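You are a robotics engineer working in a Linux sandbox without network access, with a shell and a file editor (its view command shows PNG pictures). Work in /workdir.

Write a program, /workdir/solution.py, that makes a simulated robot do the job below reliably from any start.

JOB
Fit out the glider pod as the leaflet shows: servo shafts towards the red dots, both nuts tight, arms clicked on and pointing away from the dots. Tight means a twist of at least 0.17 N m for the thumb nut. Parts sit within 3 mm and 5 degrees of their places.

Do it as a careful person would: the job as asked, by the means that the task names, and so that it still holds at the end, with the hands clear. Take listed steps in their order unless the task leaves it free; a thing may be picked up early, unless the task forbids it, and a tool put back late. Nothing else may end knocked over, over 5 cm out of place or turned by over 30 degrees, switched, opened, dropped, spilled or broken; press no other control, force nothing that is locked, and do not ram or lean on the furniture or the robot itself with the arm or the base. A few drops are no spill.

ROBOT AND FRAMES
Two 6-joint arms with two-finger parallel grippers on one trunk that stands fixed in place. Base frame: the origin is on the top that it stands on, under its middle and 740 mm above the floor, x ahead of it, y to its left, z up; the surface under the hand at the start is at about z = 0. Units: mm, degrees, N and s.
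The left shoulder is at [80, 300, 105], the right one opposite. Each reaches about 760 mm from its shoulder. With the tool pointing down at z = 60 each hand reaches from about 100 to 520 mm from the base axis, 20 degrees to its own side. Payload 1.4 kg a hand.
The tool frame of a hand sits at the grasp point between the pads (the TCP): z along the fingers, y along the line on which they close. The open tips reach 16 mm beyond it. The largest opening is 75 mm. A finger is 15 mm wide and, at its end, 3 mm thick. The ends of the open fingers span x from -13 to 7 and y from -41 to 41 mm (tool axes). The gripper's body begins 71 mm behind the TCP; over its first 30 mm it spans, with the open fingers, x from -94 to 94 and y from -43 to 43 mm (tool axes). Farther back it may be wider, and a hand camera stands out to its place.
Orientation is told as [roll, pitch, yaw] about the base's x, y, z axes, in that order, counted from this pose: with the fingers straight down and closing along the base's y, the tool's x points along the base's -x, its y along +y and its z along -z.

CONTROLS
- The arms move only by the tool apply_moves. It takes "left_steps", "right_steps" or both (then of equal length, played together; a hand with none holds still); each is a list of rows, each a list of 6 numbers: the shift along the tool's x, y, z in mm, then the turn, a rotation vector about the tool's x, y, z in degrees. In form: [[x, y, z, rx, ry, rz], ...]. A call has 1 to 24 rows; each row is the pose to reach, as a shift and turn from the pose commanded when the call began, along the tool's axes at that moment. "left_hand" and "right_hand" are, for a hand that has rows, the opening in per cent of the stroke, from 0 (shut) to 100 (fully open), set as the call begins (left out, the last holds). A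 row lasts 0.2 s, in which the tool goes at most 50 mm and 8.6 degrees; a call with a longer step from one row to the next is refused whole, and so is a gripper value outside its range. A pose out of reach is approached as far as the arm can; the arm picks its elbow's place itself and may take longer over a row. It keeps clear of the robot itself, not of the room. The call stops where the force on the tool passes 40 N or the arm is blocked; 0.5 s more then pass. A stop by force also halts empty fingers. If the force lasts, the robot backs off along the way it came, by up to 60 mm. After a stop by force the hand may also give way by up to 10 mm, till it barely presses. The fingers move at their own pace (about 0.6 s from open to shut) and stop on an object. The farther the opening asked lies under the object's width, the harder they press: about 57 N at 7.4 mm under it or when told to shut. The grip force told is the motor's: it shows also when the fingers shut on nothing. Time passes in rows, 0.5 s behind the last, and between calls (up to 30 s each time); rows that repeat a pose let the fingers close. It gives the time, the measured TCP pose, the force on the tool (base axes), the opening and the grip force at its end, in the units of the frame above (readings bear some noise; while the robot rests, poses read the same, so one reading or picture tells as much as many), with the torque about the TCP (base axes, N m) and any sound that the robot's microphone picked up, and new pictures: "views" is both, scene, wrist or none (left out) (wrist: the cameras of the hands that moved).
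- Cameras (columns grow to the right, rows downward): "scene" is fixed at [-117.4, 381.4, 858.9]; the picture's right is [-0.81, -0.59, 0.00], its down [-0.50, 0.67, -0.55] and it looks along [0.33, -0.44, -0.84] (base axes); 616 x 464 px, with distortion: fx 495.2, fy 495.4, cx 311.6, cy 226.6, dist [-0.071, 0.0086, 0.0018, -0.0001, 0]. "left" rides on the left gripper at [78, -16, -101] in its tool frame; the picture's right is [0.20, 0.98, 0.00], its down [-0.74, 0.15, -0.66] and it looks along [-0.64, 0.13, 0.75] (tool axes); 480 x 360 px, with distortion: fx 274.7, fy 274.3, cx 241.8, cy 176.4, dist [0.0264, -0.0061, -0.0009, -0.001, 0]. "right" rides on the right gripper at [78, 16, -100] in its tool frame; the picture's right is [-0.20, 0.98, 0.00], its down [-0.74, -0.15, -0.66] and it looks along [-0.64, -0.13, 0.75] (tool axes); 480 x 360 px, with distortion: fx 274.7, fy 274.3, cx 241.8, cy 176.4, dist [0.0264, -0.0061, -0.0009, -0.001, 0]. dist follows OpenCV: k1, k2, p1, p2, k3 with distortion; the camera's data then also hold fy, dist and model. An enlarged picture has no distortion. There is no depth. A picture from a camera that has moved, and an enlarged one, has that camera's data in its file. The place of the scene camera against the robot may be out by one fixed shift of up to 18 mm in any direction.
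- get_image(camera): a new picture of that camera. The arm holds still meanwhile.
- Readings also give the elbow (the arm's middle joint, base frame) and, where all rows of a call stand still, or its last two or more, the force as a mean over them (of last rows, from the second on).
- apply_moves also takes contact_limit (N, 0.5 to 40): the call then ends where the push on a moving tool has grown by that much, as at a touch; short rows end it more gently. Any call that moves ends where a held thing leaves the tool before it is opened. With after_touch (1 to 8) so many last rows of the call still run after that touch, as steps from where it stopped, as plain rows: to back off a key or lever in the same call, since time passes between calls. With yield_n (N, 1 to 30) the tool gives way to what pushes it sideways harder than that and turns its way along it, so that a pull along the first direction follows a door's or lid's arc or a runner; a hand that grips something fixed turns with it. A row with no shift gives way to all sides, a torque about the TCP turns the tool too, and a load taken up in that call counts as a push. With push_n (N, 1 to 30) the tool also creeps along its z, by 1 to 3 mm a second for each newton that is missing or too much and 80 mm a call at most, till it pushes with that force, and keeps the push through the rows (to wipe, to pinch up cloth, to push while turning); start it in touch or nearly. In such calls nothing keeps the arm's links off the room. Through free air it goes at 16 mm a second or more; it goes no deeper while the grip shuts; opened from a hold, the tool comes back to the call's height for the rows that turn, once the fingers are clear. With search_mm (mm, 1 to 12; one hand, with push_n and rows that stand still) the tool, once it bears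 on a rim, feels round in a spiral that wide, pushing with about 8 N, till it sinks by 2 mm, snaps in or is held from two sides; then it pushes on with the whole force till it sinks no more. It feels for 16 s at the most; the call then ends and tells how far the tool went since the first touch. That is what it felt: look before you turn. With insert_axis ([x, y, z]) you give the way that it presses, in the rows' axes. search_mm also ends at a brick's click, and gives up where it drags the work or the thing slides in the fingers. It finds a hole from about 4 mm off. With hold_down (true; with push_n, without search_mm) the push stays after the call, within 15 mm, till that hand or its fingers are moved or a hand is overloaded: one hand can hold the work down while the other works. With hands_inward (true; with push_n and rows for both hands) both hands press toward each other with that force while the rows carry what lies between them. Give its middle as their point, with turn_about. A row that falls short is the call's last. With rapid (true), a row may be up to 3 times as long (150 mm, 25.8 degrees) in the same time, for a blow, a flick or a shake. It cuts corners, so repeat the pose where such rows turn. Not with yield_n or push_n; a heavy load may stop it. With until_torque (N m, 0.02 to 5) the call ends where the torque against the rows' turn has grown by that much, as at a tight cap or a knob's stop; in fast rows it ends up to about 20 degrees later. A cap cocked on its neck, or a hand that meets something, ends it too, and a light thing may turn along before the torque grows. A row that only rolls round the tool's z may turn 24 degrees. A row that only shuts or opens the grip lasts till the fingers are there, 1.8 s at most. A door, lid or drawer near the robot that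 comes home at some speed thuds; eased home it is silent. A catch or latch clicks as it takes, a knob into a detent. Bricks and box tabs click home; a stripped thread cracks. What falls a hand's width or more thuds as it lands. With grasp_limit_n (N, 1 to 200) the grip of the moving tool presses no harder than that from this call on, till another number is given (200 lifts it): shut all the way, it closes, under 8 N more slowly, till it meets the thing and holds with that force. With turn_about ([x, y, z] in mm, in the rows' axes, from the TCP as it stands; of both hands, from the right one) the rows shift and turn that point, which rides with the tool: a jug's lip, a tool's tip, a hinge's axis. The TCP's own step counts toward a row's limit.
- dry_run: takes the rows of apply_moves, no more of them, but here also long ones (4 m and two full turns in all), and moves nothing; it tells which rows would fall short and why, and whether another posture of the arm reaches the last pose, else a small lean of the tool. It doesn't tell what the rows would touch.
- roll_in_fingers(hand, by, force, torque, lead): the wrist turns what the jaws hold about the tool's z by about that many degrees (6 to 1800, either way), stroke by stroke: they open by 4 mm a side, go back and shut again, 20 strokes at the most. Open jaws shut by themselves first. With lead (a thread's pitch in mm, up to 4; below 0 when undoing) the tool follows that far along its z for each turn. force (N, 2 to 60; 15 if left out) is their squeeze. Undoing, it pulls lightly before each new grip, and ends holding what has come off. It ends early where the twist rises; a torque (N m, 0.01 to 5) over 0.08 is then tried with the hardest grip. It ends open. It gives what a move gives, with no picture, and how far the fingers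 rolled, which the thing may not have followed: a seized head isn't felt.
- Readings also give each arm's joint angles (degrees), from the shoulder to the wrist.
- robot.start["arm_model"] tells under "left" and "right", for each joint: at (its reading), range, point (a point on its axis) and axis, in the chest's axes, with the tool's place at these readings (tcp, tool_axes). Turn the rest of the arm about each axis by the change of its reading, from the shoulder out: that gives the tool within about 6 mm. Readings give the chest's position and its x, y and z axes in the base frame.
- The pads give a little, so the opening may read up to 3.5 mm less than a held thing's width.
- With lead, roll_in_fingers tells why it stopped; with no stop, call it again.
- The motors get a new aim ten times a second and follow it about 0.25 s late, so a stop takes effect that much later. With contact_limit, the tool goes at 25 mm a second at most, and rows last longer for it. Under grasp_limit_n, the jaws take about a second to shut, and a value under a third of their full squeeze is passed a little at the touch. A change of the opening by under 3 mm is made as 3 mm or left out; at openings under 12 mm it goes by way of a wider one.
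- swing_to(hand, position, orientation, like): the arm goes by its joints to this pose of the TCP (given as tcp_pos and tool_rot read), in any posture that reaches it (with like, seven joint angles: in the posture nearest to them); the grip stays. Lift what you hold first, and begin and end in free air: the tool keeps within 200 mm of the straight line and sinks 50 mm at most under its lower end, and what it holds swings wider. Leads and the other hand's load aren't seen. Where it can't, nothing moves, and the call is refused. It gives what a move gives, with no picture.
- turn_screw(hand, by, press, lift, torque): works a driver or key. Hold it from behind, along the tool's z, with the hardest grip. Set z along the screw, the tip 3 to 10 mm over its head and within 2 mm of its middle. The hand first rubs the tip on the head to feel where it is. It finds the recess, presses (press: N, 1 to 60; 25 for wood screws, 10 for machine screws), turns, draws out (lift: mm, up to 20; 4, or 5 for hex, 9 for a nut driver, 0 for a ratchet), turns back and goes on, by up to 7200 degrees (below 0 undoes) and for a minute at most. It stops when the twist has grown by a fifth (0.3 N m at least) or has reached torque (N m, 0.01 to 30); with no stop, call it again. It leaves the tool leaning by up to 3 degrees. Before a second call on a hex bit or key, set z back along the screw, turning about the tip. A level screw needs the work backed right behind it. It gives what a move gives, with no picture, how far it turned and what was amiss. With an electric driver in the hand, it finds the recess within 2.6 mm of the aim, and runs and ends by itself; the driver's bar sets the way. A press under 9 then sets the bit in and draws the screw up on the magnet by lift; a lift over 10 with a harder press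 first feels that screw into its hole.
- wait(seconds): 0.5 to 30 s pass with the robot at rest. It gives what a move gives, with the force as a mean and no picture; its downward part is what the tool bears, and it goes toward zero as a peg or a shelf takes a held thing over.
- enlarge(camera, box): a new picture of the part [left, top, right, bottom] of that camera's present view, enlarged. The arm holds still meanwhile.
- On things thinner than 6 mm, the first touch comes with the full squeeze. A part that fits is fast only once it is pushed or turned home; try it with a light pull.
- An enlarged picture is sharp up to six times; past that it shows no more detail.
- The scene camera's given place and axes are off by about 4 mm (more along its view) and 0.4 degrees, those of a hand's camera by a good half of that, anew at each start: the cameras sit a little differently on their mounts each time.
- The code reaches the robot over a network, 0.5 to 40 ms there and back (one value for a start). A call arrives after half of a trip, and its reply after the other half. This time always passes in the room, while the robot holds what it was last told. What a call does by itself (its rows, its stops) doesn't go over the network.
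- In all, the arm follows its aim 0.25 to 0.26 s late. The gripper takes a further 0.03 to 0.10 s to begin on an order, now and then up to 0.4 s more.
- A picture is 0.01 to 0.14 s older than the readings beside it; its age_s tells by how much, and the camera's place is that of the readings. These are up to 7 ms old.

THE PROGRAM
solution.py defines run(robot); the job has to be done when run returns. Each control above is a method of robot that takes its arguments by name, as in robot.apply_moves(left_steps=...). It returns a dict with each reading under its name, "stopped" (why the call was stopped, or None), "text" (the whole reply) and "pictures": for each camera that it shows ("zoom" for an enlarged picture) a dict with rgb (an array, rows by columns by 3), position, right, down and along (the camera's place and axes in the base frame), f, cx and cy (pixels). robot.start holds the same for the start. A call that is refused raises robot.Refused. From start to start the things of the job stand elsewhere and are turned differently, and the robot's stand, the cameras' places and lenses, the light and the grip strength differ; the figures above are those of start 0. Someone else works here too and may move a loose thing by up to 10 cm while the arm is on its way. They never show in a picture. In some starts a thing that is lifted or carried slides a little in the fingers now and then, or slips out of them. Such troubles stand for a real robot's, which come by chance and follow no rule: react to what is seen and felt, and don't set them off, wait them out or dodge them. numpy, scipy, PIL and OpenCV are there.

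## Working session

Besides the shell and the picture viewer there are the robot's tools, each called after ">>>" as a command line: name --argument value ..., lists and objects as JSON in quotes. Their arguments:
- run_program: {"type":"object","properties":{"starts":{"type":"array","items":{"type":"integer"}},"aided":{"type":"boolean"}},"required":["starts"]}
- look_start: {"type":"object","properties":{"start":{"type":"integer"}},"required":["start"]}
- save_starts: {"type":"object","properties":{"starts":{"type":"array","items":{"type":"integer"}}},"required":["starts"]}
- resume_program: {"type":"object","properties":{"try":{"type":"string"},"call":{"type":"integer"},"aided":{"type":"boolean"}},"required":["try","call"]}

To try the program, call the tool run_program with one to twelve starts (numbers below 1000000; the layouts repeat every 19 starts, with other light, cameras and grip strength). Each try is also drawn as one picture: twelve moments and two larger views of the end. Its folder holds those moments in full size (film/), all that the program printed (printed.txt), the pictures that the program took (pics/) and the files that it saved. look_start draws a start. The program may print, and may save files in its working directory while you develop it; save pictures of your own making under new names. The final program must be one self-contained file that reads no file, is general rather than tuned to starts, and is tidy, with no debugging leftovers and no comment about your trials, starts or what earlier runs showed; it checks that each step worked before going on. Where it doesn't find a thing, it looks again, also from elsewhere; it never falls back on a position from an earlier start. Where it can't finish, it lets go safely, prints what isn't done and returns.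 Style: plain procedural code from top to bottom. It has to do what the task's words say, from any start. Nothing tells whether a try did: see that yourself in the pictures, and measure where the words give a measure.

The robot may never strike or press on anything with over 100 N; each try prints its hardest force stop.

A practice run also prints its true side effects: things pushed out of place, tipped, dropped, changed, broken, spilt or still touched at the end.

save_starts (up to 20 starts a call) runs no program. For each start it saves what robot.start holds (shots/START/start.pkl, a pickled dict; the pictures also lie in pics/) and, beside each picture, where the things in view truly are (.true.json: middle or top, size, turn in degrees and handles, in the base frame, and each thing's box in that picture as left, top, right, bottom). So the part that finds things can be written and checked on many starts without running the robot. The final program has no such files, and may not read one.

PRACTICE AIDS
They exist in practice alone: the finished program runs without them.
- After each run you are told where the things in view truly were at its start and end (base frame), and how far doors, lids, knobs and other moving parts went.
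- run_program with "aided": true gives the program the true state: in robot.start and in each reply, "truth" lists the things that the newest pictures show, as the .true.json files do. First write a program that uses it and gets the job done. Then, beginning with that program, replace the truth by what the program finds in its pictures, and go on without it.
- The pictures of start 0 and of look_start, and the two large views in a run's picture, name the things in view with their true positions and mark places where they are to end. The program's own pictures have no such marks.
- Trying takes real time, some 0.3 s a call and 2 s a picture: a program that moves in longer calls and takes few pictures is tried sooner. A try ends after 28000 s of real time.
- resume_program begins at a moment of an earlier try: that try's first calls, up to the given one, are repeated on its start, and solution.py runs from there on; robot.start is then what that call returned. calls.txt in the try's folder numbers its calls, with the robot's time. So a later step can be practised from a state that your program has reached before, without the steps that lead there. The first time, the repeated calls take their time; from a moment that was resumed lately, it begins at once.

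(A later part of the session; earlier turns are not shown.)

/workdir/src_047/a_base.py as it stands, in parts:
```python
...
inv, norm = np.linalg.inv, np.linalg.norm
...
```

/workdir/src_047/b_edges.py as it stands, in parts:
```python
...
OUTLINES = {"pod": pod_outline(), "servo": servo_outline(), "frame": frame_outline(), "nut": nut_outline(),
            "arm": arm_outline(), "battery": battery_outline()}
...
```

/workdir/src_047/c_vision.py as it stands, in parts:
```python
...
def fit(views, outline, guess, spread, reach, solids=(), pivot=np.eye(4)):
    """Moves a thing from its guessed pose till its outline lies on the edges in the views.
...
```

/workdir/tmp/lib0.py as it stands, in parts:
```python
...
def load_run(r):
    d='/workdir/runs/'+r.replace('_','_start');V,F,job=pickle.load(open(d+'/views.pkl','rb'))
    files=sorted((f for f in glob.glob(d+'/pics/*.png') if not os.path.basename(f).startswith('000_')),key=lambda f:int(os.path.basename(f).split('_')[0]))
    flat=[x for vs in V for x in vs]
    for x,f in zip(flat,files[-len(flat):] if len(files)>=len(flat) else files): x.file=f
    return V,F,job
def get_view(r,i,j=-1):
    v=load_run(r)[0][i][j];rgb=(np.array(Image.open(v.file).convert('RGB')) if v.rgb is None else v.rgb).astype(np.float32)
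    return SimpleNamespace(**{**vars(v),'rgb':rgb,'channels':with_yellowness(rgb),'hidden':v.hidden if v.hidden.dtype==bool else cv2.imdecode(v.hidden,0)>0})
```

```bash
cd /workdir && cat src/c_wshapes.py; cat tmp/ed.py tmp/sm.py tmp/vv.py tmp/lib0.py tmp/t9.py tmp/t8.py tmp/t11.py; ls runs | tail -30
```

```text
# ---------------------------------------------------------------- telling how a thing lies that may have tumbled
# A shape is a list of convex pieces, each given by its corners. A stripe is a list of faces in another colour.

def prism(corners, low, high):
    return np.array([(x, y, z) for x, y in corners for z in (low, high)])


def ring(x, radius, count=16):
    return circle(x, 0, radius, 0, ANY, count=count)[:, :2]


def band(corners, low, high):
    return [np.array([(*a, low), (*b, low), (*b, high), (*a, high)]) for a, b in zip(corners, corners[1:] + corners[:1])]


SHAPES = {
    "servo": [prism(box_corners(0, 0, 20, 10), 0, 39), prism(box_corners(0, 0, 27, 8.8), 26.8, 29.4), prism(ring(10, 3), 39, 45)],
    "nut": [prism(ring(0, 12), 5.4, 13), prism(ring(0, 4.8), 0, 5.4)],
    "arm": [prism(ring(0, 5.8), 0, 10), prism([(0, 5), (-23, 2.9), (-27, 1), (-27, -1), (-23, -2.9), (0, -5)], 6.5, 9.6)],
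    "battery": [np.vstack([prism(box_corners(0, 0, 26 - x, 14.5 - y), z, 29 - z) for x, y, z in 4 - 4 * np.eye(3)])],
}
STRIPES = {
    "servo": band(box_corners(0, 0, 20, 10), 10.7, 20.6), "battery": [prism(box_corners(0, 0, 21, 8.85), 29, 29)[::2]],
    "nut": [prism(ring(0, 2.85), 0, 13)[1::2], prism(ring(0, 2.85)[::-1], 0, 13)[::2]], "arm": [prism(ring(0, 2.6)[::-1], 0, 0)[::2]],
}
CENTRES = {"servo": (0, 0, 16), "nut": (0, 0, 9), "arm": (-8, 0, 7), "battery": (0, 0, 14.5)}
# The ways a thing can lie: its turn from upright and, unless it can be fitted from there, its turn when it is next set down.
LIES = {kind: [SimpleNamespace(turn=turn, after=after) for turn, after in turns] for kind, turns in {
    "servo": [((90, 0, 0), (10, 0, 0)), ((-90, 0, 0), (-10, 0, 0)), ((0, 76, 0), (0, 6, 0)), ((0, -76, 0), (0, -6, 0)),
              ((0, -165, 0), (0, -80, 0))],
    "nut": [((0, 35, 0), (0, 0, 0)), ((0, 90, 0), (0, 10, 0)), ((0, 180, 0), (0, 95, 0))],
    "arm": [((90, 0, 0), (12, 0, 0)), ((-90, 0, 0), (-12, 0, 0)), ((0, -16, 0), None), ((0, -180, 0), (0, -92, 0))],
    "battery": [((90, 0, 0), (15, 0, 0)), ((180, 0, 0), (105, 0, 0)), ((0, 90, 0), (0, 15, 0))],
}.items()}


def table_colour(rgb):
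    red, green, blue = rgb.transpose(2, 0, 1)
    return (green > 1.07 * red + 2) & (green > 1.05 * blue) & (red > 0.45 * green)


def colour_masks(view, kind):
    """Where the view has the colours of this kind's shape, of its stripe and of its most telling part."""
    rgb = cv2.GaussianBlur(view.rgb, (0, 0), 0.6)
    table = np.median(rgb[table_colour(rgb)], 0) if table_colour(rgb).any() else rgb.mean((0, 1))
    red, light, blue = np.log((rgb + 12) / (table + 12)).transpose(2, 0, 1)
    red, blue = red - light, blue - light
    grey, azure = (red > 0.13) & (red < 0.55) & (blue > -0.15), blue - red > 0.45
    white, brass, green = grey & (light > 0.05), (red > 0) & (red < 0.8) & (blue < -0.22), (red < -0.1) & (red + blue < -0.35)
    hollow = cv2.morphologyEx(light, cv2.MORPH_BLACKHAT, np.ones((round(view.fx / 50) * 2 + 1,) * 2, np.uint8))
    return {"servo": (grey | azure | brass | (light < -0.9), azure, azure), "nut": (brass | white | (hollow > 0.3), hollow > 0.3, brass),
            "arm": (grey & (light > -1.2), hollow > 0.15, white), "battery": (green | grey, white, green)}[kind]


def at_rest(kind, turn):
    """The pose of a thing that touches the table with this turn from upright, with its centre over the origin."""
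    pose = shifted(0, 0, 0, *turn) @ shifted(*-np.array(CENTRES[kind]))
    return raised(pose, -carried(pose, np.vstack(SHAPES[kind]))[:, 2].min())


def silhouette(view, pose, pieces):
    mask = np.zeros(view.rgb.shape[:2], np.uint8)
    for piece in pieces:
        corners = 16 * pixels(view, carried(inv(view.camera) @ pose, piece))
        cv2.fillConvexPoly(mask, cv2.convexHull(corners.astype(np.int32)), 1, shift=4)
    return mask


def painted(view, pose, pieces, votes):
    """The sum of the votes in the pixels that these pieces cover, and their number."""
    cast = votes[silhouette(view, pose, pieces) > 0]
    return np.array([cast.sum(), np.count_nonzero(cast)])


def bare_round(view, kind, pose):
    """The share of a thing's surroundings that is bare table."""
    near, far = (cv2.dilate(silhouette(view, pose, SHAPES[kind]), np.ones((round(view.fx * share) * 2 + 1,) * 2, np.uint8))
                 for share in (0.008, 0.03))
    around = (far > near) & ~view.hidden
    return table_colour(view.rgb)[around].sum() / max(around.sum(), 1)


def likeness(ballots, kind, pose):
    """How many square mm more speak for the thing at this pose than against it, and how many it covers."""
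    total = np.zeros(2)
    for view, shape_votes, stripe_votes in ballots:
        eye = carried(inv(pose), view.camera[:3, 3])
        faces = [face for face in STRIPES[kind] if np.cross(face[1] - face[0], face[2] - face[1]) @ (eye - face[0]) > 0]
        counts = painted(view, pose, SHAPES[kind], shape_votes) + 2 * painted(view, pose, faces, stripe_votes)
        total += counts * (carried(inv(view.camera), carried(pose, CENTRES[kind]))[2] / view.fx) ** 2
    return total


def ballots_for(views, kind):
    return [(view, *(((2 * mask - 1) * ~view.hidden).astype(np.int8) for mask in colour_masks(view, kind)[:2])) for view in views]


def climb(ballots, kind, pose, ways, strides):
    """Shifts and turns a pose in these ways, by ever shorter strides, while the thing gets more like what the views show."""
    best = likeness(ballots, kind, pose)
    for stride in strides:
        for _ in range(6):
            steps = [sign * stride * np.array(way) for way in ways for sign in (1, -1)]
            poses = [shifted(*step[:3]) @ turned_about(carried(pose, CENTRES[kind]), step[3:]) @ pose for step in steps]
            scores = [likeness(ballots, kind, one) for one in poses]
            k = np.argmax(np.array(scores)[:, 0])
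            if scores[k][0] <= best[0]:
                break
            best, pose = scores[k], poses[k]
    return SimpleNamespace(pose=pose, score=best[0], share=best[0] / max(best[1], 1))


def aligned(ballot, kind, pose):
    """Shifts a pose across one view's line of sight, to where that view shows the thing."""
    return climb([ballot], kind, pose, [(*axis, 0, 0, 0) for axis in ballot[0].camera[:3, :2].T], (2, 1, 0.5))


def lie_at(views, kind, point):
    """The likeliest way that a thing lies on the table near this point. Upright, its lie is None.

    What doesn't lie free, with the table showing round it, gets no share.
    """
    ballots, ways, found = ballots_for(views, kind), [(1, 0, 0, 0, 0, 0), (0, 1, 0, 0, 0, 0), (0, 0, 0, 0, 0, 4)], []
    for lie in [None] + LIES[kind]:
        pose = at_rest(kind, lie.turn if lie else (0, 0, 0))
        tries = [climb(ballots, kind, shifted(*point[:2], rz=turn) @ pose, ways, (4,)) for turn in range(0, 360, 30)]
        pose = climb(ballots, kind, max(tries, key=lambda one: one.score).pose, ways, (2, 1, 0.5, 0.25)).pose
        singly = [aligned(ballot, kind, pose) for ballot in ballots]   # the views' places disagree by some mm
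        bare = np.mean([bare_round(view, kind, one.pose) for view, one in zip(views, singly)])
        found.append(SimpleNamespace(pose=pose, lie=lie, score=sum(one.score for one in singly),
                                     share=np.mean([one.share for one in singly]) * (bare > 0.72)))
    return max(found, key=lambda one: one.score)


def blobs(view, kind):
    """The middles of the patches that have this kind's telling colour and could be as large as it."""
    span = np.ptp(np.vstack(SHAPES[kind]), axis=0).max()
    mask = cv2.morphologyEx((colour_masks(view, kind)[2] & ~view.hidden).astype(np.uint8), cv2.MORPH_OPEN, np.ones((2, 2), np.uint8))
    found = []
    for contour in cv2.findContours(mask, cv2.RETR_EXTERNAL, cv2.CHAIN_APPROX_SIMPLE)[0]:
        (x, y), sides, _ = cv2.minAreaRect(on_plane(view, contour, CENTRES[kind][2])[:, :2].astype(np.float32))
        if cv2.contourArea(contour) > 25 and 0.4 * span < max(sides) < 1.7 * span and norm(view.camera[:2, 3] - (x, y)) < 350:
            found.append(np.array([x, y, CENTRES[kind][2]]))
    return found
def sub(f,a,b):
    f='/workdir/src/'+f;s=open(f).read(); assert s.count(a)==1,(f,s.count(a),a); open(f,'w').write(s.replace(a,b))
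def cut(f,a,z,b):
    f='/workdir/src/'+f;s=open(f).read(); i=s.index(a); j=s.index(z,i+1) if z else len(s); open(f,'w').write(s[:i]+b+s[j:])
# sm.py RUN : one-line-per-event summary of the troubles in each try
import glob,re,sys,os
for d in sorted(glob.glob(f'/workdir/runs/{sys.argv[1]}_start*'),key=lambda s:int(s.split('start')[1])):
    L=open(d+'/log.txt').read().split('\n');out=[];lined=0
    for l in L:
        w=l.split()
        if l.startswith('WAY'): out.append(' |%s%s%s%s%s'%(w[2][0],w[1],w[3][0].upper(),'' if w[5]=='0' else '/'+w[5],'' if w[6]=='True' else ' relay'));lined=0;shut=0
        elif ' lined ' in l:
            lined+=1
            if 'False' in l: out.append('LINE!')
            elif lined>1: out.append('re')
        elif 'shut dz' in l:
            shut+=1
            if shut>1: out.append('g')
        elif re.search('(pick|enter|click|screw|in_place|again) False',l): out.append(re.search('(pick|enter|click|screw|in_place|again) False',l)[1].upper()+'!')
        elif 'STOP' in l and 'torque grew' not in l: out.append('STOP(%s %s)'%(w[0],re.sub(r'.*?hand\): ','',l,count=1)[:48]))
        elif 'leant' in l: out.append('LEANT'+w[0])
        elif 'heard' in l and 'snap' not in l: out.append('H(%s)'%re.search('heard:? (.{0,20})',l)[1])
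        elif 'survey' in l and out: out.append('survey')
    print(d.split('start')[1],open(d+'/printed.txt').read().strip()[-90:].replace('\n',' '),'::',' '.join(out)[:int(sys.argv[2]) if len(sys.argv)>2 else 520])
# vv.py ncols scale RUN_START:view[:0|1][:kind] ... shows views, with the colour masks beside if a kind is given
from lib0 import *
import sys
ims=[]
for a in sys.argv[3:]:
    r,i,*m=a.split(':');v=get_view(r,int(i),int(m[0]) if m else -1);s=float(sys.argv[2])
    L=[bright(v.rgb)]+([(np.dstack(colour_masks(v,m[1]))*255*(1-.6*v.hidden[...,None])).astype(np.uint8)] if len(m)>1 else [])
    for im in L:
        im=cv2.resize(im,None,fx=s,fy=s,interpolation=cv2.INTER_AREA);cv2.putText(im,a[4:],(3,12),0,0.4,(255,0,255),1);ims.append(im)
tile(ims,int(sys.argv[1]))
import glob as _g
exec(''.join(open(f).read() for f in sorted(_g.glob('/workdir/src/[a-h]_*.py'))))
import pickle
from PIL import Image
np.set_printoptions(precision=2,suppress=True,linewidth=200)
from vis import tile
def bright(rgb): return np.clip(255*(rgb/255.)**.75,0,255).astype(np.uint8)
def overlay(view,outline,pose,sc=1,solids=()):
    im=cv2.resize(bright(view.rgb),None,fx=sc,fy=sc,interpolation=cv2.INTER_CUBIC)
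    for u in (edge_places(view,visible_part(view,outline,pose,solids),pose)[1]+.5)*sc-.5: cv2.circle(im,(int(u[0]*8),int(u[1]*8)),8,(255,0,255),-1,cv2.LINE_AA,3)
    return im
import functools,os,glob
@functools.lru_cache(4)
def load_run(r):
    d='/workdir/runs/'+r.replace('_','_start');V,F,job=pickle.load(open(d+'/views.pkl','rb'))
    files=sorted((f for f in glob.glob(d+'/pics/*.png') if not os.path.basename(f).startswith('000_')),key=lambda f:int(os.path.basename(f).split('_')[0]))
    flat=[x for vs in V for x in vs]
    for x,f in zip(flat,files[-len(flat):] if len(files)>=len(flat) else files): x.file=f
    return V,F,job
def get_view(r,i,j=-1):
    v=load_run(r)[0][i][j];rgb=(np.array(Image.open(v.file).convert('RGB')) if v.rgb is None else v.rgb).astype(np.float32)
    return SimpleNamespace(**{**vars(v),'rgb':rgb,'channels':with_yellowness(rgb),'hidden':v.hidden if v.hidden.dtype==bool else cv2.imdecode(v.hidden,0)>0})
import lib0,sys,time
from lib0 import *
lib0.allowed=lambda *a: True
job,_=pickle.load(open('/workdir/runs/%s/ck_%s.pkl'%(sys.argv[1],sys.argv[2]),'rb'))
kind=sys.argv[3];goal=[g for k,g in goals(job.pod.pose) if k==kind][int(sys.argv[4])]
job.tried=[]
for t in job.things:
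    if t.kind==kind and t.state=='loose':
        print(t.pose[:3,3])
        for spare in (19,9):
            hs=ranked(job,t,t.pose,grips_for(kind,spare))
            print(spare,[(round(c,1),h.name[0],g.lean,int(yaw_of(t.pose@g.pose@DOWN)),fitting_pose(job,h,t,goal,g) is not None) for c,h,g in hs[:14]])
        t0=time.time();w=plan(job,t,goal);print('plan',w and (w.hand.name,w.grip.lean,w.grip.opening,w.aim,w.cost,w.pose[:3,3]),time.time()-t0)
from lib0 import *
r='047_223';V,F,job=load_run(r)
pod=job.pod.pose;print(pod[:3,3],yaw_of(pod))
tail=carried(pod,(0,-180,35))
c=[]
for i,vs in enumerate(V):
    v=get_view(r,i,0)
    v.hand=[h for h in job.hands if h.name==v.hand][0]
    if i<40: refresh([v])
    if shows(v,tail) and norm(v.camera[:3,3]-tail)<330:
        d=inv(pod)[:3,:3]@(v.camera[:3,3]-tail);c.append((i,v,np.degrees(np.arctan2(d[1],d[0])),np.degrees(np.arcsin(d[2]/norm(d))),norm(d)))
print([(i,int(a),int(e),int(n)) for i,v,a,e,n in c])
import sys
pick=[int(x) for x in sys.argv[1:]]
ims=[]
for i,v,a,e,n in c:
    if i in pick:
        sc=4;uv=pixels(v,carried(inv(v.camera),tail));im=cv2.resize(bright(v.rgb),None,fx=sc,fy=sc,interpolation=cv2.INTER_CUBIC)
        def ring3(y,rx,rz,z,col):
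            t=np.linspace(0,2*np.pi,40);P=np.c_[rx*np.cos(t),np.full(40,y),z+rz*np.sin(t)]
            U=(pixels(v,carried(inv(v.camera)@pod,P))+.5)*sc-.5
            cv2.polylines(im,[U.astype(np.int32)],True,col,1,cv2.LINE_AA)
        for args in eval(open('rings.txt').read()): ring3(*args,(255,0,255))
        x,y=(uv*sc).astype(int);im=cv2.copyMakeBorder(im,400,400,400,400,0)[y+180:y+620,x+180:x+620].copy();cv2.putText(im,'%d az%d el%d'%(i,a,e),(3,14),0,0.5,(255,0,255),1);ims.append(im)
if ims: tile(ims,3)
from lib0 import *
import sys,re
from multiprocessing import Pool
def one(d):
    r=os.path.basename(d).replace('start','');V,F,job=load_run(r)
    cks=sorted(int(f[3:-4]) for f in os.listdir(d) if f.startswith('ck_'))
    if not cks: return []
    j0,_=pickle.load(open(d+'/ck_%d.pkl'%cks[0],'rb'))
    n=int(re.search(r'v(\d+) find_again',open(d+'/log.txt').read()).group(1))
    c=[]
    for i in range(n):
        if len(V[i])>1: continue
        v=get_view(r,i,0);v.hand=[h for h in j0.hands if h.name==v.hand][0];refresh([v])
        for kind in SURE:
            for o in spot_anywhere(j0,v,kind):
                if o.hits<0.4*len(OUTLINES[kind]): continue
                same=[x for x in c if x[0]==kind and apart(x[1],o.pose)<16]
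                if same: same[0][2].append(o.share)
                else: c.append([kind,o.pose,[o.share]])
    out=[]
    origins=[(w.thing.kind,w.origin) for w in getattr(job,'done',[])]
    for kind,p,s in c:
        st=[t.state for t in j0.things if t.kind==kind and apart(t.pose,p)<16]
        out.append((r,kind,p[:3,3].round().tolist(),round(max(s),2),len(s),st[0] if st else None,float(clearance(j0,p[None,:3,3]+(0,0,60)))))
    return out
ds=sorted(glob.glob('/workdir/runs/038_*')+glob.glob('/workdir/runs/040_*')+glob.glob('/workdir/runs/047_*'))
with Pool(8) as P: R=sum(P.map(one,ds),[])
pickle.dump(R,open('cands.pkl','wb'))
for kind in SURE:
    print(kind,'loose',np.sort([x[3] for x in R if x[1]==kind and x[5]=='loose'])[:10])
    rest=sorted([x for x in R if x[1]==kind and x[5]!='loose' and x[3]>KNOWN[kind]-0.2],key=lambda x:-x[3])
    print('   ',len(rest),[(x[0][4:],x[2][:2],x[3],x[4],int(x[6])) for x in rest[:22]])
040_start204
040_start207
040_start209
040_start212
040_start213
040_start214
040_start215
040_start216
040_start217
040_start218
040_start237
040_start239
041_start207
042_start207
043_start237
044_start216
045_start216
046_start216
047_start219
047_start220
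047_start221
047_start222
047_start223
047_start224
047_start225
047_start226
047_start227
047_start228
047_start229
047_start230
```

```bash
cd /workdir && ls runs/047_start224 runs/047_start224/film | head -60; python tmp/sm.py 047 900
```

```text
runs/047_start224:
calls.txt
ck_1040.pkl
ck_1096.pkl
ck_1161.pkl
ck_1209.pkl
ck_121.pkl
ck_168.pkl
ck_217.pkl
ck_267.pkl
ck_321.pkl
ck_454.pkl
ck_496.pkl
ck_569.pkl
ck_664.pkl
ck_742.pkl
ck_819.pkl
ck_949.pkl
film
film.png
log.txt
pics
printed.txt
solution.py
views.pkl

runs/047_start224/film:
00_0s.png
01_53s.png
02_89s.png
03_150s.png
04_251s.png
05_381s.png
06_526s.png
07_728s.png
08_911s.png
09_1123s.png
10_1319s.png
11_1561s.png
219 The pod is fitted out. ::  |s#120L STOP(#137 the held thing left the tool; the commanded pose)  |s#169L/12  |s#221L/24 g g  |s#271L relay g  |s#333L  |f#373R  |n#494R  |n#651R relay  |n#762L g  |a#925R  |a#976R/12  |a#1042R/12 g  |b#1113L
220 The pod is fitted out. ::  |s#119L  |s#164L  |s#208L  |f#257L g  |n#301R  |n#435L g  |a#591R/12  |a#651L/34 g CLICK!  |a#773L re re re re STOP(#921 it sank and bears again, or is held from two sid)  |a#928L/24 PICK!  |a#950R/34  |b#1011L
221 Stopped: no arm is to be found within reach. Not fitted: arm (1), battery (1). ::  |s#132L g g  |s#200L  |s#251L/-12  |f#294L g  |n#458L g g  |n#594R/-12 relay g  |n#626L g g  |a#777R/12 re  |a#871L/12 survey survey survey survey survey survey
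222 The pod is fitted out. ::  |s#122L g  |s#166L/24  |s#215L relay  |s#259L  |f#309R  |n#362R  |n#513R relay  |n#632L g g  |a#791R  |a#854R  |a#917R/12  |b#973L/-24 IN_PLACE!  |b#1046L
223 Stopped: the nut doesn't go into its place. Not fitted: nut (1), arm (3), battery (1). ::  |s#141L STOP(#158 the held thing left the tool; the commanded pose)  |s#190R  |s#232L  |s#286L  |f#331R  |n#475R  |n#636R relay PICK!  |n#675R PICK!  |n#714R PICK!  |n#753R PICK!  |n#792R PICK!  |n#830R STOP(#839 the force on the tool passed its limit at 48 N () PICK!  |n#867R PICK!  |n#905R PICK!  |n#938R STOP(#944 the force on the tool passed its limit at 40 N () PICK!  |n#975R PICK!  |n#1013R STOP(#1018 the force on the tool passed its limit at 40 N () PICK!  |n#1043R STOP(#1053 the force on the tool passed its limit at 49 N () PICK!  |n#1083R PICK!  |n#1120R PICK!  |n#1160R PICK!  |n#1198R STOP(#1207 the force on the tool passed its limit at 49 N () PICK!
224 The pod is fitted out. ::  |s#121R g  |s#168R/12  |s#217L/34 g  |f#267R  |n#321R  |n#454R PICK!  |n#496R LINE! ENTER!  |n#569R LINE! ENTER!  |n#664R LINE! ENTER!  |n#742R LINE! ENTER!  |n#819R g  |a#990R  |a#1049R  |a#1101R/-12  |b#1161L
225 The pod is fitted out. ::  |s#123R/12 g  |s#162L/12  |s#210L/12 relay  |s#238L  |f#279R re  |n#443R  |n#584R g g  |a#762R  |a#827R  |a#880R  |b#935L
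226 The pod is fitted out. ::  |s#147L  |s#215L  |s#257L relay  |s#287L  |f#324R g  |n#422R  |n#589R/-37 relay  |n#680R relay  |n#773L g  |a#939R  |a#990R  |a#1034R  |b#1095L
227 The pod is fitted out. ::  |s#123L/12 g  |s#165L  |s#207L/12 relay  |s#235L  |f#274R  |n#443R  |n#644R relay  |n#753L g  |a#925R  |a#977R  |a#1028R  |b#1076R/24 PICK!  |b#1122L/24 g
228 The pod is fitted out. ::  |s#121L STOP(#138 the held thing left the tool; the commanded pose)  |s#171L PICK!  |s#191L/12 g  |s#231R/12  |s#275R relay  |s#325L/-25 relay  |s#375L  |f#423R  |n#542R  |n#691R relay  |n#720L PICK!  |n#762L g  |a#927R  |a#992R  |a#1048R  |b#1121L
229 The pod is fitted out. ::  |s#123L/12 g g  |s#165L  |s#214L relay g  |s#247L  |f#286R  |n#401R  |n#543R relay  |n#632L g  |a#789R g g re  |a#878R  |a#931R/12  |b#980L
230 The pod is fitted out. ::  |s#123R  |s#167L  |s#211L relay  |s#268R/-12  |f#317R  |n#420R  |n#550R relay  |n#579L PICK!  |n#622L g  |a#791R  |a#857R  |a#925R  |b#980L/12
```

View /workdir/runs/047_start224/film.png

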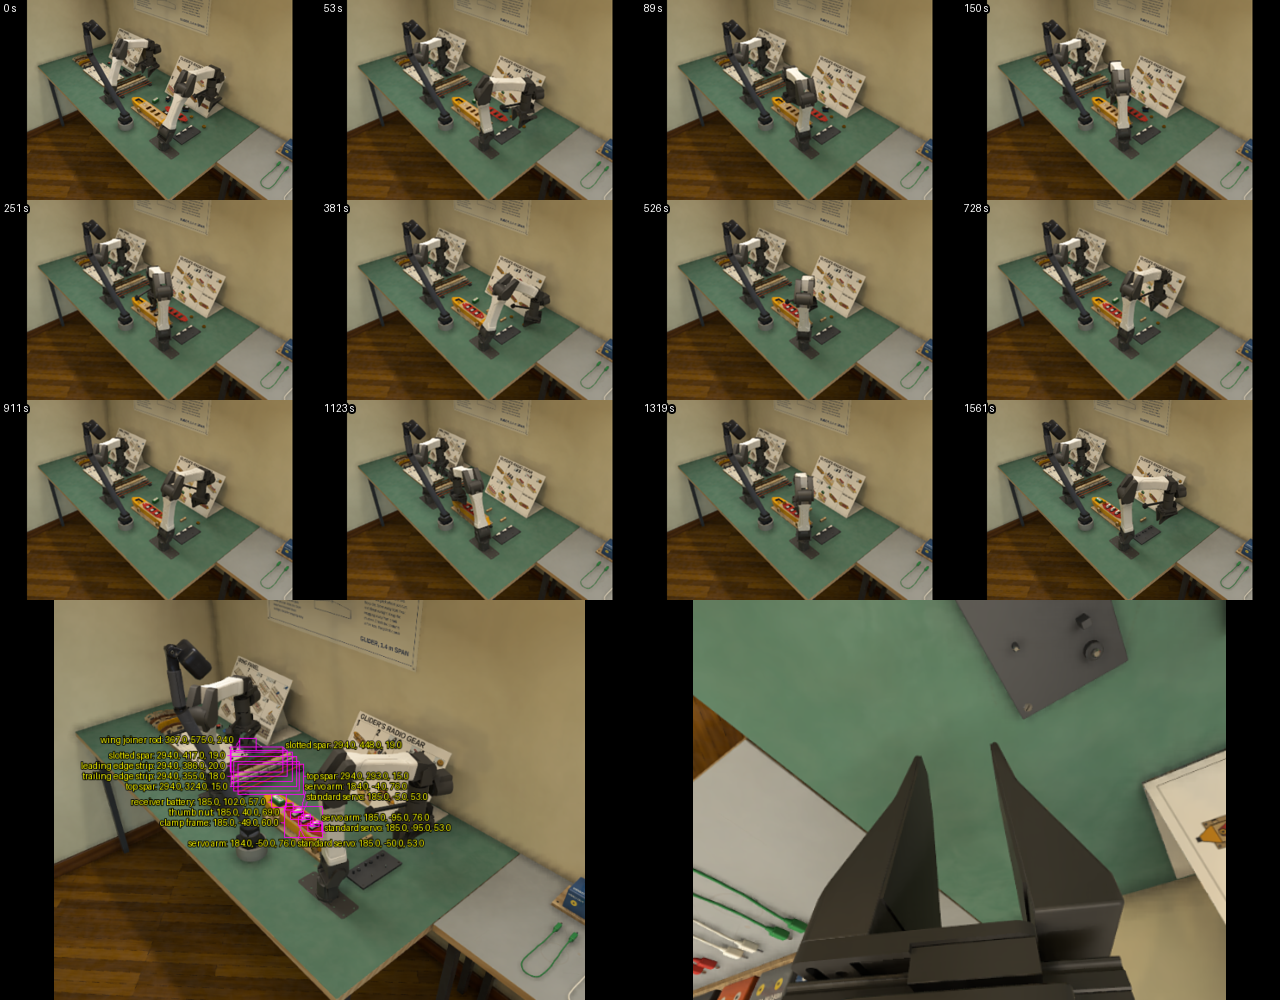

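```bash
cd /workdir && awk '/WAY #454/,/WAY #990/' runs/047_start224/log.txt | cut -c1-200 | grep -v twist | head -150
```

```text
WAY #454 nut right 24 0 True o43 [ 367.02 -220.22   -2.  ] 79.50 
    v80 find_again sh 0.67 59 [-0.34  0.6   3.55  0.   -0.   -0.  ]
    v80 find_again sh 0.70 62 [-0.36  0.59  3.63  0.    0.   -0.  ]
    v80 find_again sh 0.73 64 [-0.32  0.11 -0.84  0.    0.    0.  ]
  #460 near True [ 21.3  11.3 112.1  54.8  88.5 -97.9] [-0.99 -1.82 -1.47  0.48  0.12  0.02] F [ 3.8 -0.7  1.7] M [-0.02  0.05  0.03] w 42.80 0.00 t 638.50
    v81 find_again sh 0.00 0 [0. 0. 0. 0. 0. 0.]
    v81 find_again sh 0.00 0 [0. 0. 0. 0. 0. 0.]
  #463 pick False  F [-0.9 -0.6  0.4] M [-0.01  0.   -0.02] w 42.80 0.10 t 639.60
    lie search 3 nut up sh 0.93 at [ 348. -294.    0.]
    lie examine 3 nut up sh 0.92 at [ 348. -295.    0.]
    v85 examine sh 0.58 76 [ 0.09  0.09 -1.28 -0.    0.    0.04]
    v85 examine sh 0.55 73 [-0.1  -0.08 -1.27  0.    0.    0.04]
  around [('battery', 315, 77, 2), ('arm', 178, -285, 17), ('nut?', 530, -192, 1), ('arm', 280, -292, 16), ('arm', 229, -288, 19), ('nut?', 541, -179, 1), ('nut', 348, -295, -1), ('battery?', 640, -26
CK 496
WAY #496 nut right 24 0 True o43 [ 348.2  -294.75   -1.28] -19.96 
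    v88 find_again sh 0.78 69 [-0.72  2.26 -1.68 -0.    0.    0.  ]
    v88 find_again sh 0.76 67 [-0.72  2.28 -1.74 -0.    0.    0.  ]
    v88 find_again sh 0.75 66 [ 0.1  -0.75  1.48 -0.   -0.   -0.  ]
  #501 near True [  8.9   6.9 117.5  53.5  88.7 -91.1] [-0.09  0.09 -3.12  0.54  0.1  -0.14] F [ 2.  -0.8  2.6] M [-0.02  0.07  0.03] w 42.60 0.10 t 687.60
    v89 find_again sh 0.90 79 [-0.48  0.97 -0.86 -0.    0.    0.  ]
    v89 find_again sh 0.90 79 [-0.5   1.04 -0.97 -0.    0.    0.  ]
    v89 find_again sh 0.89 78 [ 0.22 -0.99  1.75 -0.    0.   -0.  ]
    shut dz -0.25 [-0.78  0.09  1.48] 23.00
    v90 find_held sh 0.50 44 [ 1.   -0.16  0.   -0.    0.    0.25]
    v90 find_held sh 0.62 55 [-0.09 -0.39  1.47  0.01 -0.55 -0.1 ]
    v90 find_held sh 0.64 56 [-0.23 -0.47  1.68  0.1  -0.87 -0.11]
    v90 find_held sh 0.64 56 [-0.54 -0.51 -3.88  0.09 -1.89 -0.13]
  #511 pick True  F [-0.3 -0.6 -1.9] M [-0.01 -0.04 -0.01] w 23.00 53.00 t 693.80
  low 14 14 14 29 29 39 39 39 39 39 55 55 55 39 30 30 30 30 30 30 30 30 30 40 74 78 82 85 85 88 88 88 88
    v91 find_held sh 0.40 35 [-0.17 -0.03 -0.   -0.    0.   -0.01]
    v91 find_held sh 0.40 35 [ 0.21  0.04 -0.52 -0.01  0.51  0.03]
    v91 find_held sh 0.38 33 [ 0.15  0.03 -0.43 -0.08  0.44  0.02]
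    v91 find_held sh 0.39 34 [ 0.05  0.04 -6.35 -0.11  0.29  0.03]
    v91 relocate sh 0.84 149 [-0.8   1.62 -0.67  0.11  0.17 -0.04]
    v92 find_held sh 0.27 24 [ 0.06  0.03 -0.    0.    0.    0.01]
    v92 find_held sh 0.30 26 [ 0.6   0.15 -0.76  0.    0.76  0.08]
    v92 find_held sh 0.31 27 [ 0.64  0.17 -0.82  0.01  0.96  0.08]
    v92 find_held sh 0.32 28 [-0.23 -0.15 -5.61  0.1  -0.47 -0.08]
  #522 lined False [ 1.16 -0.5   2.98 -0.23 -0.17 -0.09] F [ 1.1 -1.5  0.6] M [-0.02 -0.02  0.02] w 23.00 52.60 t 705.50
  #522 enter False [ 1.16 -0.5  17.48 -0.23 -0.17 -0.09] F [ 1.1 -1.5  0.6] M [-0.02 -0.02  0.02] w 23.00 52.60 t 705.50
  low 88 88 88 85 82 82 77 54 30 30 30 30 30 30 30 30 30 30 30 30 30 30 30 30 30 30 30 14 13 13 15
    v93 find_held sh 0.53 47 [ 0.15  0.02  0.   -0.    0.    0.31]
    v93 find_held sh 0.58 51 [-0.73 -0.17  1.21  0.01  0.08 -0.09]
    v93 find_held sh 0.58 51 [-0.77 -0.17  1.27  0.1  -0.02 -0.09]
    v93 find_held sh 0.59 52 [-1.03 -0.2  -4.42  0.15 -0.74 -0.11]
    v94 find_again sh 0.93 82 [-0.06  0.58 -0.36 -0.   -0.    0.  ]
    v94 find_again sh 0.93 82 [-0.08  0.62 -0.42 -0.   -0.    0.  ]
    v94 find_again sh 0.93 82 [ 0.06 -0.54  0.95 -0.   -0.    0.  ]
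  #536 put True at [ 348. -292.   -2.]  F [-0.4 -0.2 -0.5] M [ 0.01 -0.06 -0.01] w 35.80 0.00 t 721.60
    lie search 3 nut up sh 0.88 at [ 348. -293.    0.]
    lie examine 3 nut up sh 0.91 at [ 347. -293.    0.]
    v98 examine sh 0.70 93 [ 1.41  0.89 -4.01 -0.    0.    0.03]
    v98 examine sh 0.72 95 [-1.41 -0.89 -4.    0.   -0.    0.03]
  around [('battery', 315, 77, 2), ('arm', 180, -285, 15), ('nut?', 535, -195, 1), ('arm', 283, -292, 14), ('arm', 229, -288, 19), ('nut?', 541, -179, 1), ('battery?', 640, -264, 0), ('nut', 348, -293
CK 569
WAY #569 nut right 24 0 True o43 [ 348.43 -292.84   -4.  ] 146.03 
    v101 find_again sh 0.83 73 [ 0.63  0.92  3.68 -0.    0.   -0.  ]
    v101 find_again sh 0.82 72 [ 0.62  0.87  3.81 -0.    0.   -0.  ]
    v101 find_again sh 0.86 76 [-0.25 -1.08  2.29 -0.    0.   -0.  ]
  #575 near True [ -7.3   5.6 118.7  54.4  88.9 107. ] [-0.05 -1.11 -2.31 -0.39  0.34  0.13] F [1.2 0.2 1.5] M [-0.01  0.04 -0.06] w 42.80 0.00 t 776.10
    v102 find_again sh 0.85 75 [ 0.72  1.6  -3.26 -0.   -0.    0.  ]
    v102 find_again sh 0.88 77 [ 0.73  1.67 -3.35 -0.   -0.    0.  ]
    v102 find_again sh 0.85 75 [-0.14 -0.8   1.57 -0.   -0.   -0.  ]
    shut dz 0.12 [0.27 1.01 0.1 ] 23.00
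    v103 find_held sh 0.52 46 [ 0.43 -0.06  0.   -0.    0.   -0.08]
    v103 find_held sh 0.66 58 [ 0.13 -0.11  0.54 -0.01  1.69  0.  ]
    v103 find_held sh 0.66 58 [ 0.12 -0.11  0.56 -0.04  1.77  0.01]
    v103 find_held sh 0.67 59 [ 0.05 -0.19 -5.36 -0.07  1.64  0.01]
  #585 pick True  F [-0.3  0.6 -1. ] M [ 0.01 -0.03  0.03] w 23.00 53.20 t 782.40
  impassable
  impassable
  impassable
  impassable
  impassable
  impassable
  low None
    v104 find_held sh 0.34 30 [ 0.01  0.13  0.   -0.    0.   -0.04]
    v104 find_held sh 0.34 30 [ 0.32  0.2  -0.37 -0.01  1.07  0.01]
    v104 find_held sh 0.35 31 [ 0.19  0.16 -0.21 -0.06  1.13  0.01]
    v104 find_held sh 0.36 32 [ 0.09  0.1  -6.06  0.01  1.01  0.  ]
    v104 relocate sh 0.82 154 [-0.7   1.09 -0.47  0.06  0.18 -0.03]
    v105 find_held sh 0.41 36 [ 0.01 -0.15 -0.    0.    0.   -0.05]
    v105 find_held sh 0.40 35 [ 0.74  0.13 -0.97  0.01  1.56 -0.  ]
    v105 find_held sh 0.38 33 [ 0.74  0.13 -0.97  0.08  1.67  0.  ]
    v105 find_held sh 0.42 37 [-0.04 -0.2  -5.96  0.06  0.88 -0.01]
    v105 relocate sh 0.86 164 [-0.16 -0.06 -0.08  0.06 -0.01 -0.01]
    v106 find_held sh 0.32 28 [-0.06  0.01 -0.   -0.    0.   -0.02]
    v106 find_held sh 0.32 28 [-0.05  0.04 -0.05 -0.    0.4   0.  ]
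    v106 find_held sh 0.34 30 [ 0.04  0.06 -0.16 -0.05  0.48  0.  ]
    v106 find_held sh 0.31 27 [-0.37 -0.02 -5.66  0.03  0.19 -0.  ]
    v106 relocate sh 0.83 158 [ 0.31 -0.14 -0.02  0.   -0.   -0.08]
    v107 find_held sh 0.32 28 [ 0.11  0.13 -0.    0.   -0.    0.01]
    v107 find_held sh 0.36 32 [ 0.04  0.18 -0.04 -0.01 -2.04  0.03]
    v107 find_held sh 0.34 30 [-0.13  0.09  0.18 -0.11 -2.63  0.02]
    v107 find_held sh 0.38 33 [-0.37  0.04 -5.49 -0.07 -3.21  0.02]
    v107 relocate sh 0.88 168 [ 0.05 -0.45 -0.25  0.03 -0.07  0.15]
    v108 find_held sh 0.32 28 [ 0.   -0.35  0.    0.    0.   -0.03]
    v108 find_held sh 0.32 28 [-0.44 -0.41  0.78  0.01  2.4   0.  ]
    v108 find_held sh 0.32 28 [-0.52 -0.43  0.89  0.09  2.45  0.  ]
    v108 find_held sh 0.32 28 [-0.64 -0.52 -4.78  0.14  2.13  0.02]
  #613 lined False [-0.79  1.    1.34  0.52  0.12  0.1 ] F [-0.7 -1.9  0.1] M [0.   0.04 0.03] w 23.00 52.60 t 802.30
  #613 enter False [-0.79  1.   15.84  0.52  0.12  0.1 ] F [-0.7 -1.9  0.1] M [0.   0.04 0.03] w 23.00 52.60 t 802.30
  impassable
  impassable
  impassable
  impassable
  impassable
  impassable
  low None
    v109 find_held sh 0.47 41 [-0.09 -0.21  0.    0.    0.    0.11]
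    v109 find_held sh 0.58 51 [-0.58 -0.31  1.06  0.    3.08 -0.01]
    v109 find_held sh 0.57 50 [-0.53 -0.3   0.98  0.02  3.2  -0.01]
    v109 find_held sh 0.60 53 [-0.72 -0.31 -4.82  0.03  3.   -0.01]
    v110 find_again sh 0.81 71 [-0.02  0.49 -1.07 -0.   -0.    0.  ]
    v110 find_again sh 0.80 70 [-0.06  0.31 -0.82 -0.   -0.    0.  ]
    v110 find_again sh 0.81 71 [-0.14 -0.89  2.05 -0.   -0.    0.  ]
  #632 put True at [ 346. -293.   -2.]  F [ 0.7 -0.5 -0.9] M [0.   0.01 0.  ] w 35.80 0.00 t 821.40
    lie search 3 nut up sh 0.84 at [ 347. -292.    0.]
    lie examine 3 nut up sh 0.92 at [ 346. -292.    0.]
    v114 examine sh 0.70 93 [ 1.53  0.   -3.98 -0.    0.    0.03]
    v114 examine sh 0.71 94 [-1.54  0.   -3.97  0.   -0.    0.03]
  around [('battery', 315, 77, 2), ('arm', 179, -285, 16), ('nut?', 535, -195, 1), ('arm', 283, -292, 14), ('arm', 229, -288, 19), ('nut?', 541, -179, 1), ('battery?', 640, -264, 0), ('nut', 348, -292
CK 664
WAY #664 nut right 24 0 True o43 [ 348.04 -291.9    -3.97] -179.97 
    v117 find_again sh 0.70 62 [ 0.07  3.07  6.33 -0.    0.   -0.01]
    v117 find_again sh 0.69 61 [ 0.11  3.15  6.15  0.   -0.   -0.01]
    v117 find_again sh 0.68 60 [-0.28 -0.9   0.84 -0.    0.   -0.  ]
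    v117 find_again sh 0.72 63 [-0.29 -0.67  0.39 -0.    0.   -0.  ]
  #670 near True [ -7.3   8.4 115.7  54.9  89.1  93. ] [-0.74  0.71  0.21 -0.23  0.21  0.14] F [-3.1  1.1  0.8] M [ 0.    0.06 -0.01] w 42.60 0.10 t 870.30
    v118 find_again sh 0.80 70 [ 0.43  1.23 -3.58 -0.    0.    0.  ]
    v118 find_again sh 0.83 73 [ 0.42  1.2  -3.55 -0.    0.    0.  ]
    v118 find_again sh 0.81 71 [-0.47 -0.8   2.   -0.    0.   -0.  ]
    shut dz -0.31 [0.61 0.9  0.32] 23.80
    v119 find_held sh 0.65 57 [ 1.07 -0.19  0.   -0.    0.01  0.07]
    v119 find_held sh 0.69 61 [ 0.88 -0.2   0.24 -0.02  2.09  0.04]
    v119 find_held sh 0.69 61 [ 0.95 -0.18  0.14 -0.12  2.23  0.03]
    v119 find_held sh 0.67 59 [ 0.9  -0.26 -5.75 -0.11  2.16  0.05]
  #680 pick True  F [ 0.   0.4 -0.4] M [ 0.    0.04 -0.02] w 23.80 52.80 t 876.70
  low 13 13 14 18 38 55 55 55 67 67 67 55 55 55 54 38 37 30 30 30 30 30 30 30 73 78 82 82 84 88 88 88 88
    v120 find_held sh 0.36 32 [-0.58 -0.12 -0.    0.   -0.   -0.05]
    v120 find_held sh 0.38 33 [-0.22  0.02 -0.52  0.02  0.18 -0.01]
    v120 find_held sh 0.36 32 [-0.14  0.03 -0.62  0.28  0.55 -0.  ]
    v120 find_held sh 0.39 34 [-0.37 -0.06 -6.25  0.23  0.15 -0.02]
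    v120 relocate sh 0.85 155 [-0.01 -0.   -0.32  0.09  0.05 -0.05]
    v121 find_held sh 0.35 31 [ 0.04 -0.   -0.   -0.   -0.    0.  ]
    v121 find_held sh 0.35 31 [ 0.09  0.04 -0.12  0.    0.04 -0.  ]
    v121 find_held sh 0.34 30 [ 0.33  0.05 -0.44  0.12  0.32 -0.  ]
    v121 find_held sh 0.35 31 [ 0.13  0.01 -6.06 -0.04  0.25  0.  ]
    v121 relocate sh 0.88 160 [-0.31 -0.08  0.2   0.03 -0.09  0.01]
    v122 find_held sh 0.32 28 [ 0.07 -0.01 -0.    0.   -0.   -0.  ]
```

```bash
cd /workdir/tmp && cat ov.py && OMP_NUM_THREADS=1 python vv.py 3 0.9 047_224:90:1 047_224:91:1 047_224:92:1 047_224:105:1 047_224:108:1 047_224:121:1
```

```text
# ov.py RUN ncols view[:0|1] ...  overlays all logged fits of these views
from lib0 import *
import sys
V,F,job=pickle.load(open(f'/workdir/runs/{sys.argv[1]}/views.pkl','rb'));ims=[]
for a in sys.argv[3:]:
    i,j=(list(map(int,a.split(':')))+[-1])[:2];v=V[i][j];im=bright(v.rgb).copy()
    if v.hidden is not None: cv2.drawContours(im,cv2.findContours(v.hidden.astype(np.uint8),0,1)[0],-1,(0,120,255),1)
    for f,col in zip([f for f in F if f['view']==i],[(255,0,255),(0,255,255),(255,128,0),(0,255,0)]*3):
        v.camera=f['cams'][j]
        for u in edge_places(v,visible_part(v,f['outline'],f['guess'],f['solids']),f['pose'])[1]: cv2.circle(im,(int(u[0]*8),int(u[1]*8)),8,col,-1,cv2.LINE_AA,3)
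    cv2.putText(im,a,(3,14),0,0.5,(255,0,255),1);ims.append(im)
tile(ims,int(sys.argv[2]))
```

View /workdir/tmp/a.png

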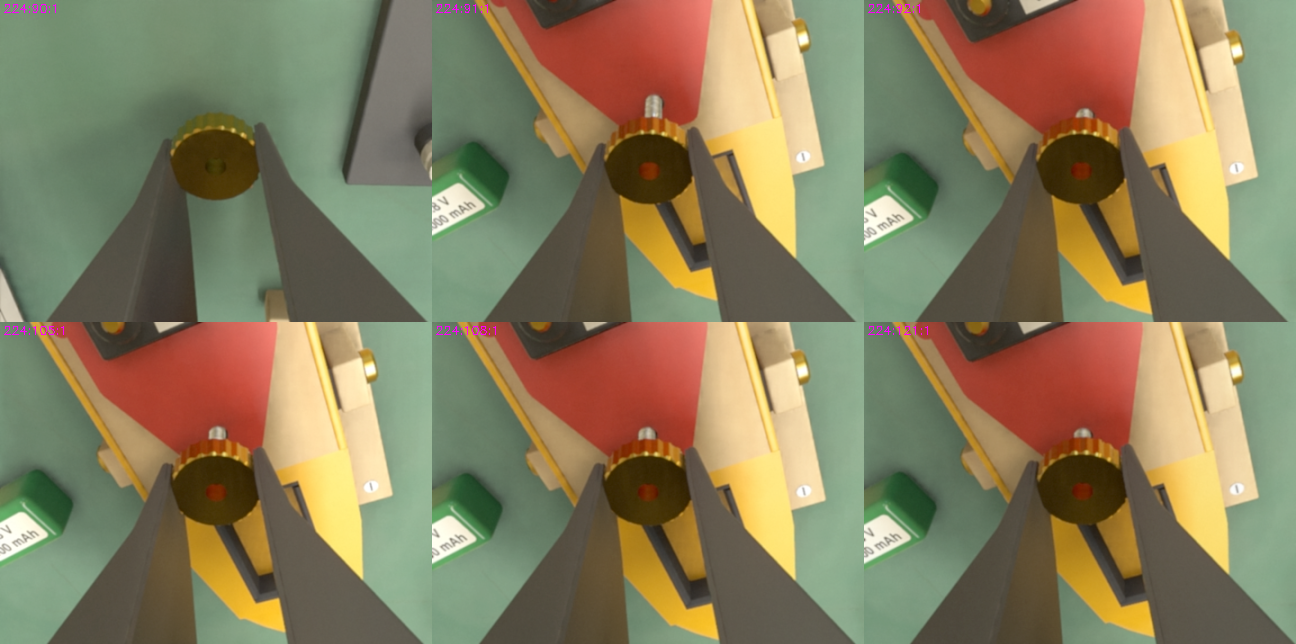

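```bash
cd /workdir/tmp && cat > t12.py <<'E'
from lib0 import *
import sys
from multiprocessing import Pool
def one(d):
    r=os.path.basename(d).replace('start','');V,F,job=load_run(r);out=[];seen=set()
    for f in F:
        if f['who']=='find_held' and len(f['outline'])==len(OUTLINES['nut']) and f['view'] not in seen and f['guess'][2,3]>60:
            seen.add(f['view'])
            vs=[get_view(r,f['view'],j) for j in range(2)]
            for v,c in zip(vs,f['cams']): v.camera=c;v.hidden=None
            res=[]
            for o in (OUTLINES['nut'],OUTLINES['nut']*(np.arange(14)<10)):
                x=fit(vs,o,f['guess'],f['spread'],f['reach'],f['solids'],f['pivot']);res.append(x)
            out.append((r,f['view'],res[0].share,res[1].share,*(inv(f['guess'])@res[0].pose)[:2,3],*(inv(res[0].pose)@res[1].pose)[:2,3]))
    return out
ds=sorted(glob.glob('/workdir/runs/047_*'))
with Pool(2) as P: R=sum(P.map(one,ds),[])
for x in R: print(x[0][4:],x[1],np.array(x[2:]))
E
OMP_NUM_THREADS=1 python t12.py | awk 'NR%2==0' | head -70
```

```text
219 85 [ 0.65  0.49 -0.06 -0.01 -0.23  0.11]
219 87 [ 0.64  0.43  0.01 -0.04 -0.24  0.11]
219 89 [ 0.61  0.43  0.02 -0.08 -0.25  0.17]
219 100 [ 0.73  0.52  0.03 -0.05  0.01  0.14]
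219 102 [ 0.73  0.51  0.   -0.04  0.02  0.06]
220 74 [ 0.58  0.43  0.04 -0.05 -0.22  0.07]
220 76 [ 0.57  0.41  0.04  0.03 -0.28  0.33]
220 82 [ 0.75  0.61  0.03  0.01  0.06 -0.14]
221 73 [ 0.74  0.6   0.02 -0.01 -0.06  0.04]
221 75 [ 0.65  0.52  0.01  0.06 -0.   -0.01]
221 86 [ 0.83  0.6  -0.05 -0.06 -0.02 -0.1 ]
221 88 [ 0.84  0.57  0.04  0.    0.   -0.08]
222 80 [ 0.52  0.42  0.01  0.   -0.13  0.01]
222 82 [ 0.52  0.4  -0.01 -0.01 -0.12 -0.05]
222 94 [ 0.57  0.44 -0.12  0.12  0.16 -0.2 ]
222 96 [ 0.56  0.39  0.02 -0.04  0.13  0.05]
223 89 [ 0.74  0.67 -0.02  0.02  0.03  0.04]
223 91 [ 0.9   0.73 -0.01 -0.03  0.09  0.06]
224 76 [ 0.65  0.53 -0.13  0.06 -0.06 -0.03]
224 78 [ 0.64  0.42  0.05  0.03 -0.14 -0.03]
224 92 [ 0.27  0.44  0.   -0.07  0.05  0.01]
224 105 [ 0.41  0.47  0.15  0.01 -0.03 -0.08]
224 107 [ 0.32  0.35 -0.11 -0.13  0.2  -0.1 ]
224 120 [ 0.36  0.51  0.22  0.55 -0.11 -0.03]
224 122 [ 0.32  0.43  0.   -0.07 -0.16  0.12]
224 135 [ 0.38  0.44 -0.01 -0.05 -0.01  0.02]
224 148 [ 0.43  0.56 -0.08 -0.01 -0.02  0.11]
224 150 [ 0.39  0.51  0.08  0.07 -0.13  0.12]
225 87 [ 0.62  0.62 -0.13  0.04  0.02  0.19]
225 93 [ 0.48  0.53 -0.09 -0.03  0.34  0.04]
225 95 [ 0.49  0.52  0.08  0.1   0.26 -0.01]
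225 97 [0.52 0.5  0.01 0.04 0.27 0.01]
226 78 [ 0.77  0.52  0.05 -0.11 -0.02 -0.01]
226 80 [ 0.8   0.56  0.01 -0.    0.01 -0.02]
226 96 [ 0.73  0.69  0.12 -0.02  0.04  0.07]
226 98 [ 0.75  0.65 -0.02  0.01 -0.02  0.08]
227 75 [ 0.7   0.58  0.05 -0.   -0.04 -0.  ]
227 77 [ 0.67  0.58  0.12 -0.02 -0.15 -0.09]
227 88 [ 0.86  0.8   0.02  0.   -0.05  0.05]
227 90 [ 0.9   0.77  0.   -0.   -0.03  0.03]
227 92 [ 0.91  0.82  0.01  0.01 -0.06  0.03]
228 103 [ 0.62  0.55  0.04 -0.05  0.02  0.02]
228 105 [ 0.59  0.49 -0.02  0.05 -0.08 -0.03]
228 124 [ 0.55  0.48  0.03 -0.03  0.17 -0.  ]
229 76 [ 0.6   0.62 -0.02 -0.04 -0.08 -0.03]
229 78 [ 0.53  0.52 -0.03  0.23 -0.22 -0.2 ]
229 89 [ 0.67  0.58  0.02  0.    0.09 -0.07]
230 79 [ 0.68  0.52  0.08  0.03 -0.   -0.01]
230 81 [ 0.74  0.66  0.03  0.02 -0.08 -0.  ]
230 101 [ 0.65  0.47 -0.    0.04 -0.04 -0.08]
230 103 [ 0.58  0.47 -0.05 -0.    0.25  0.08]
```

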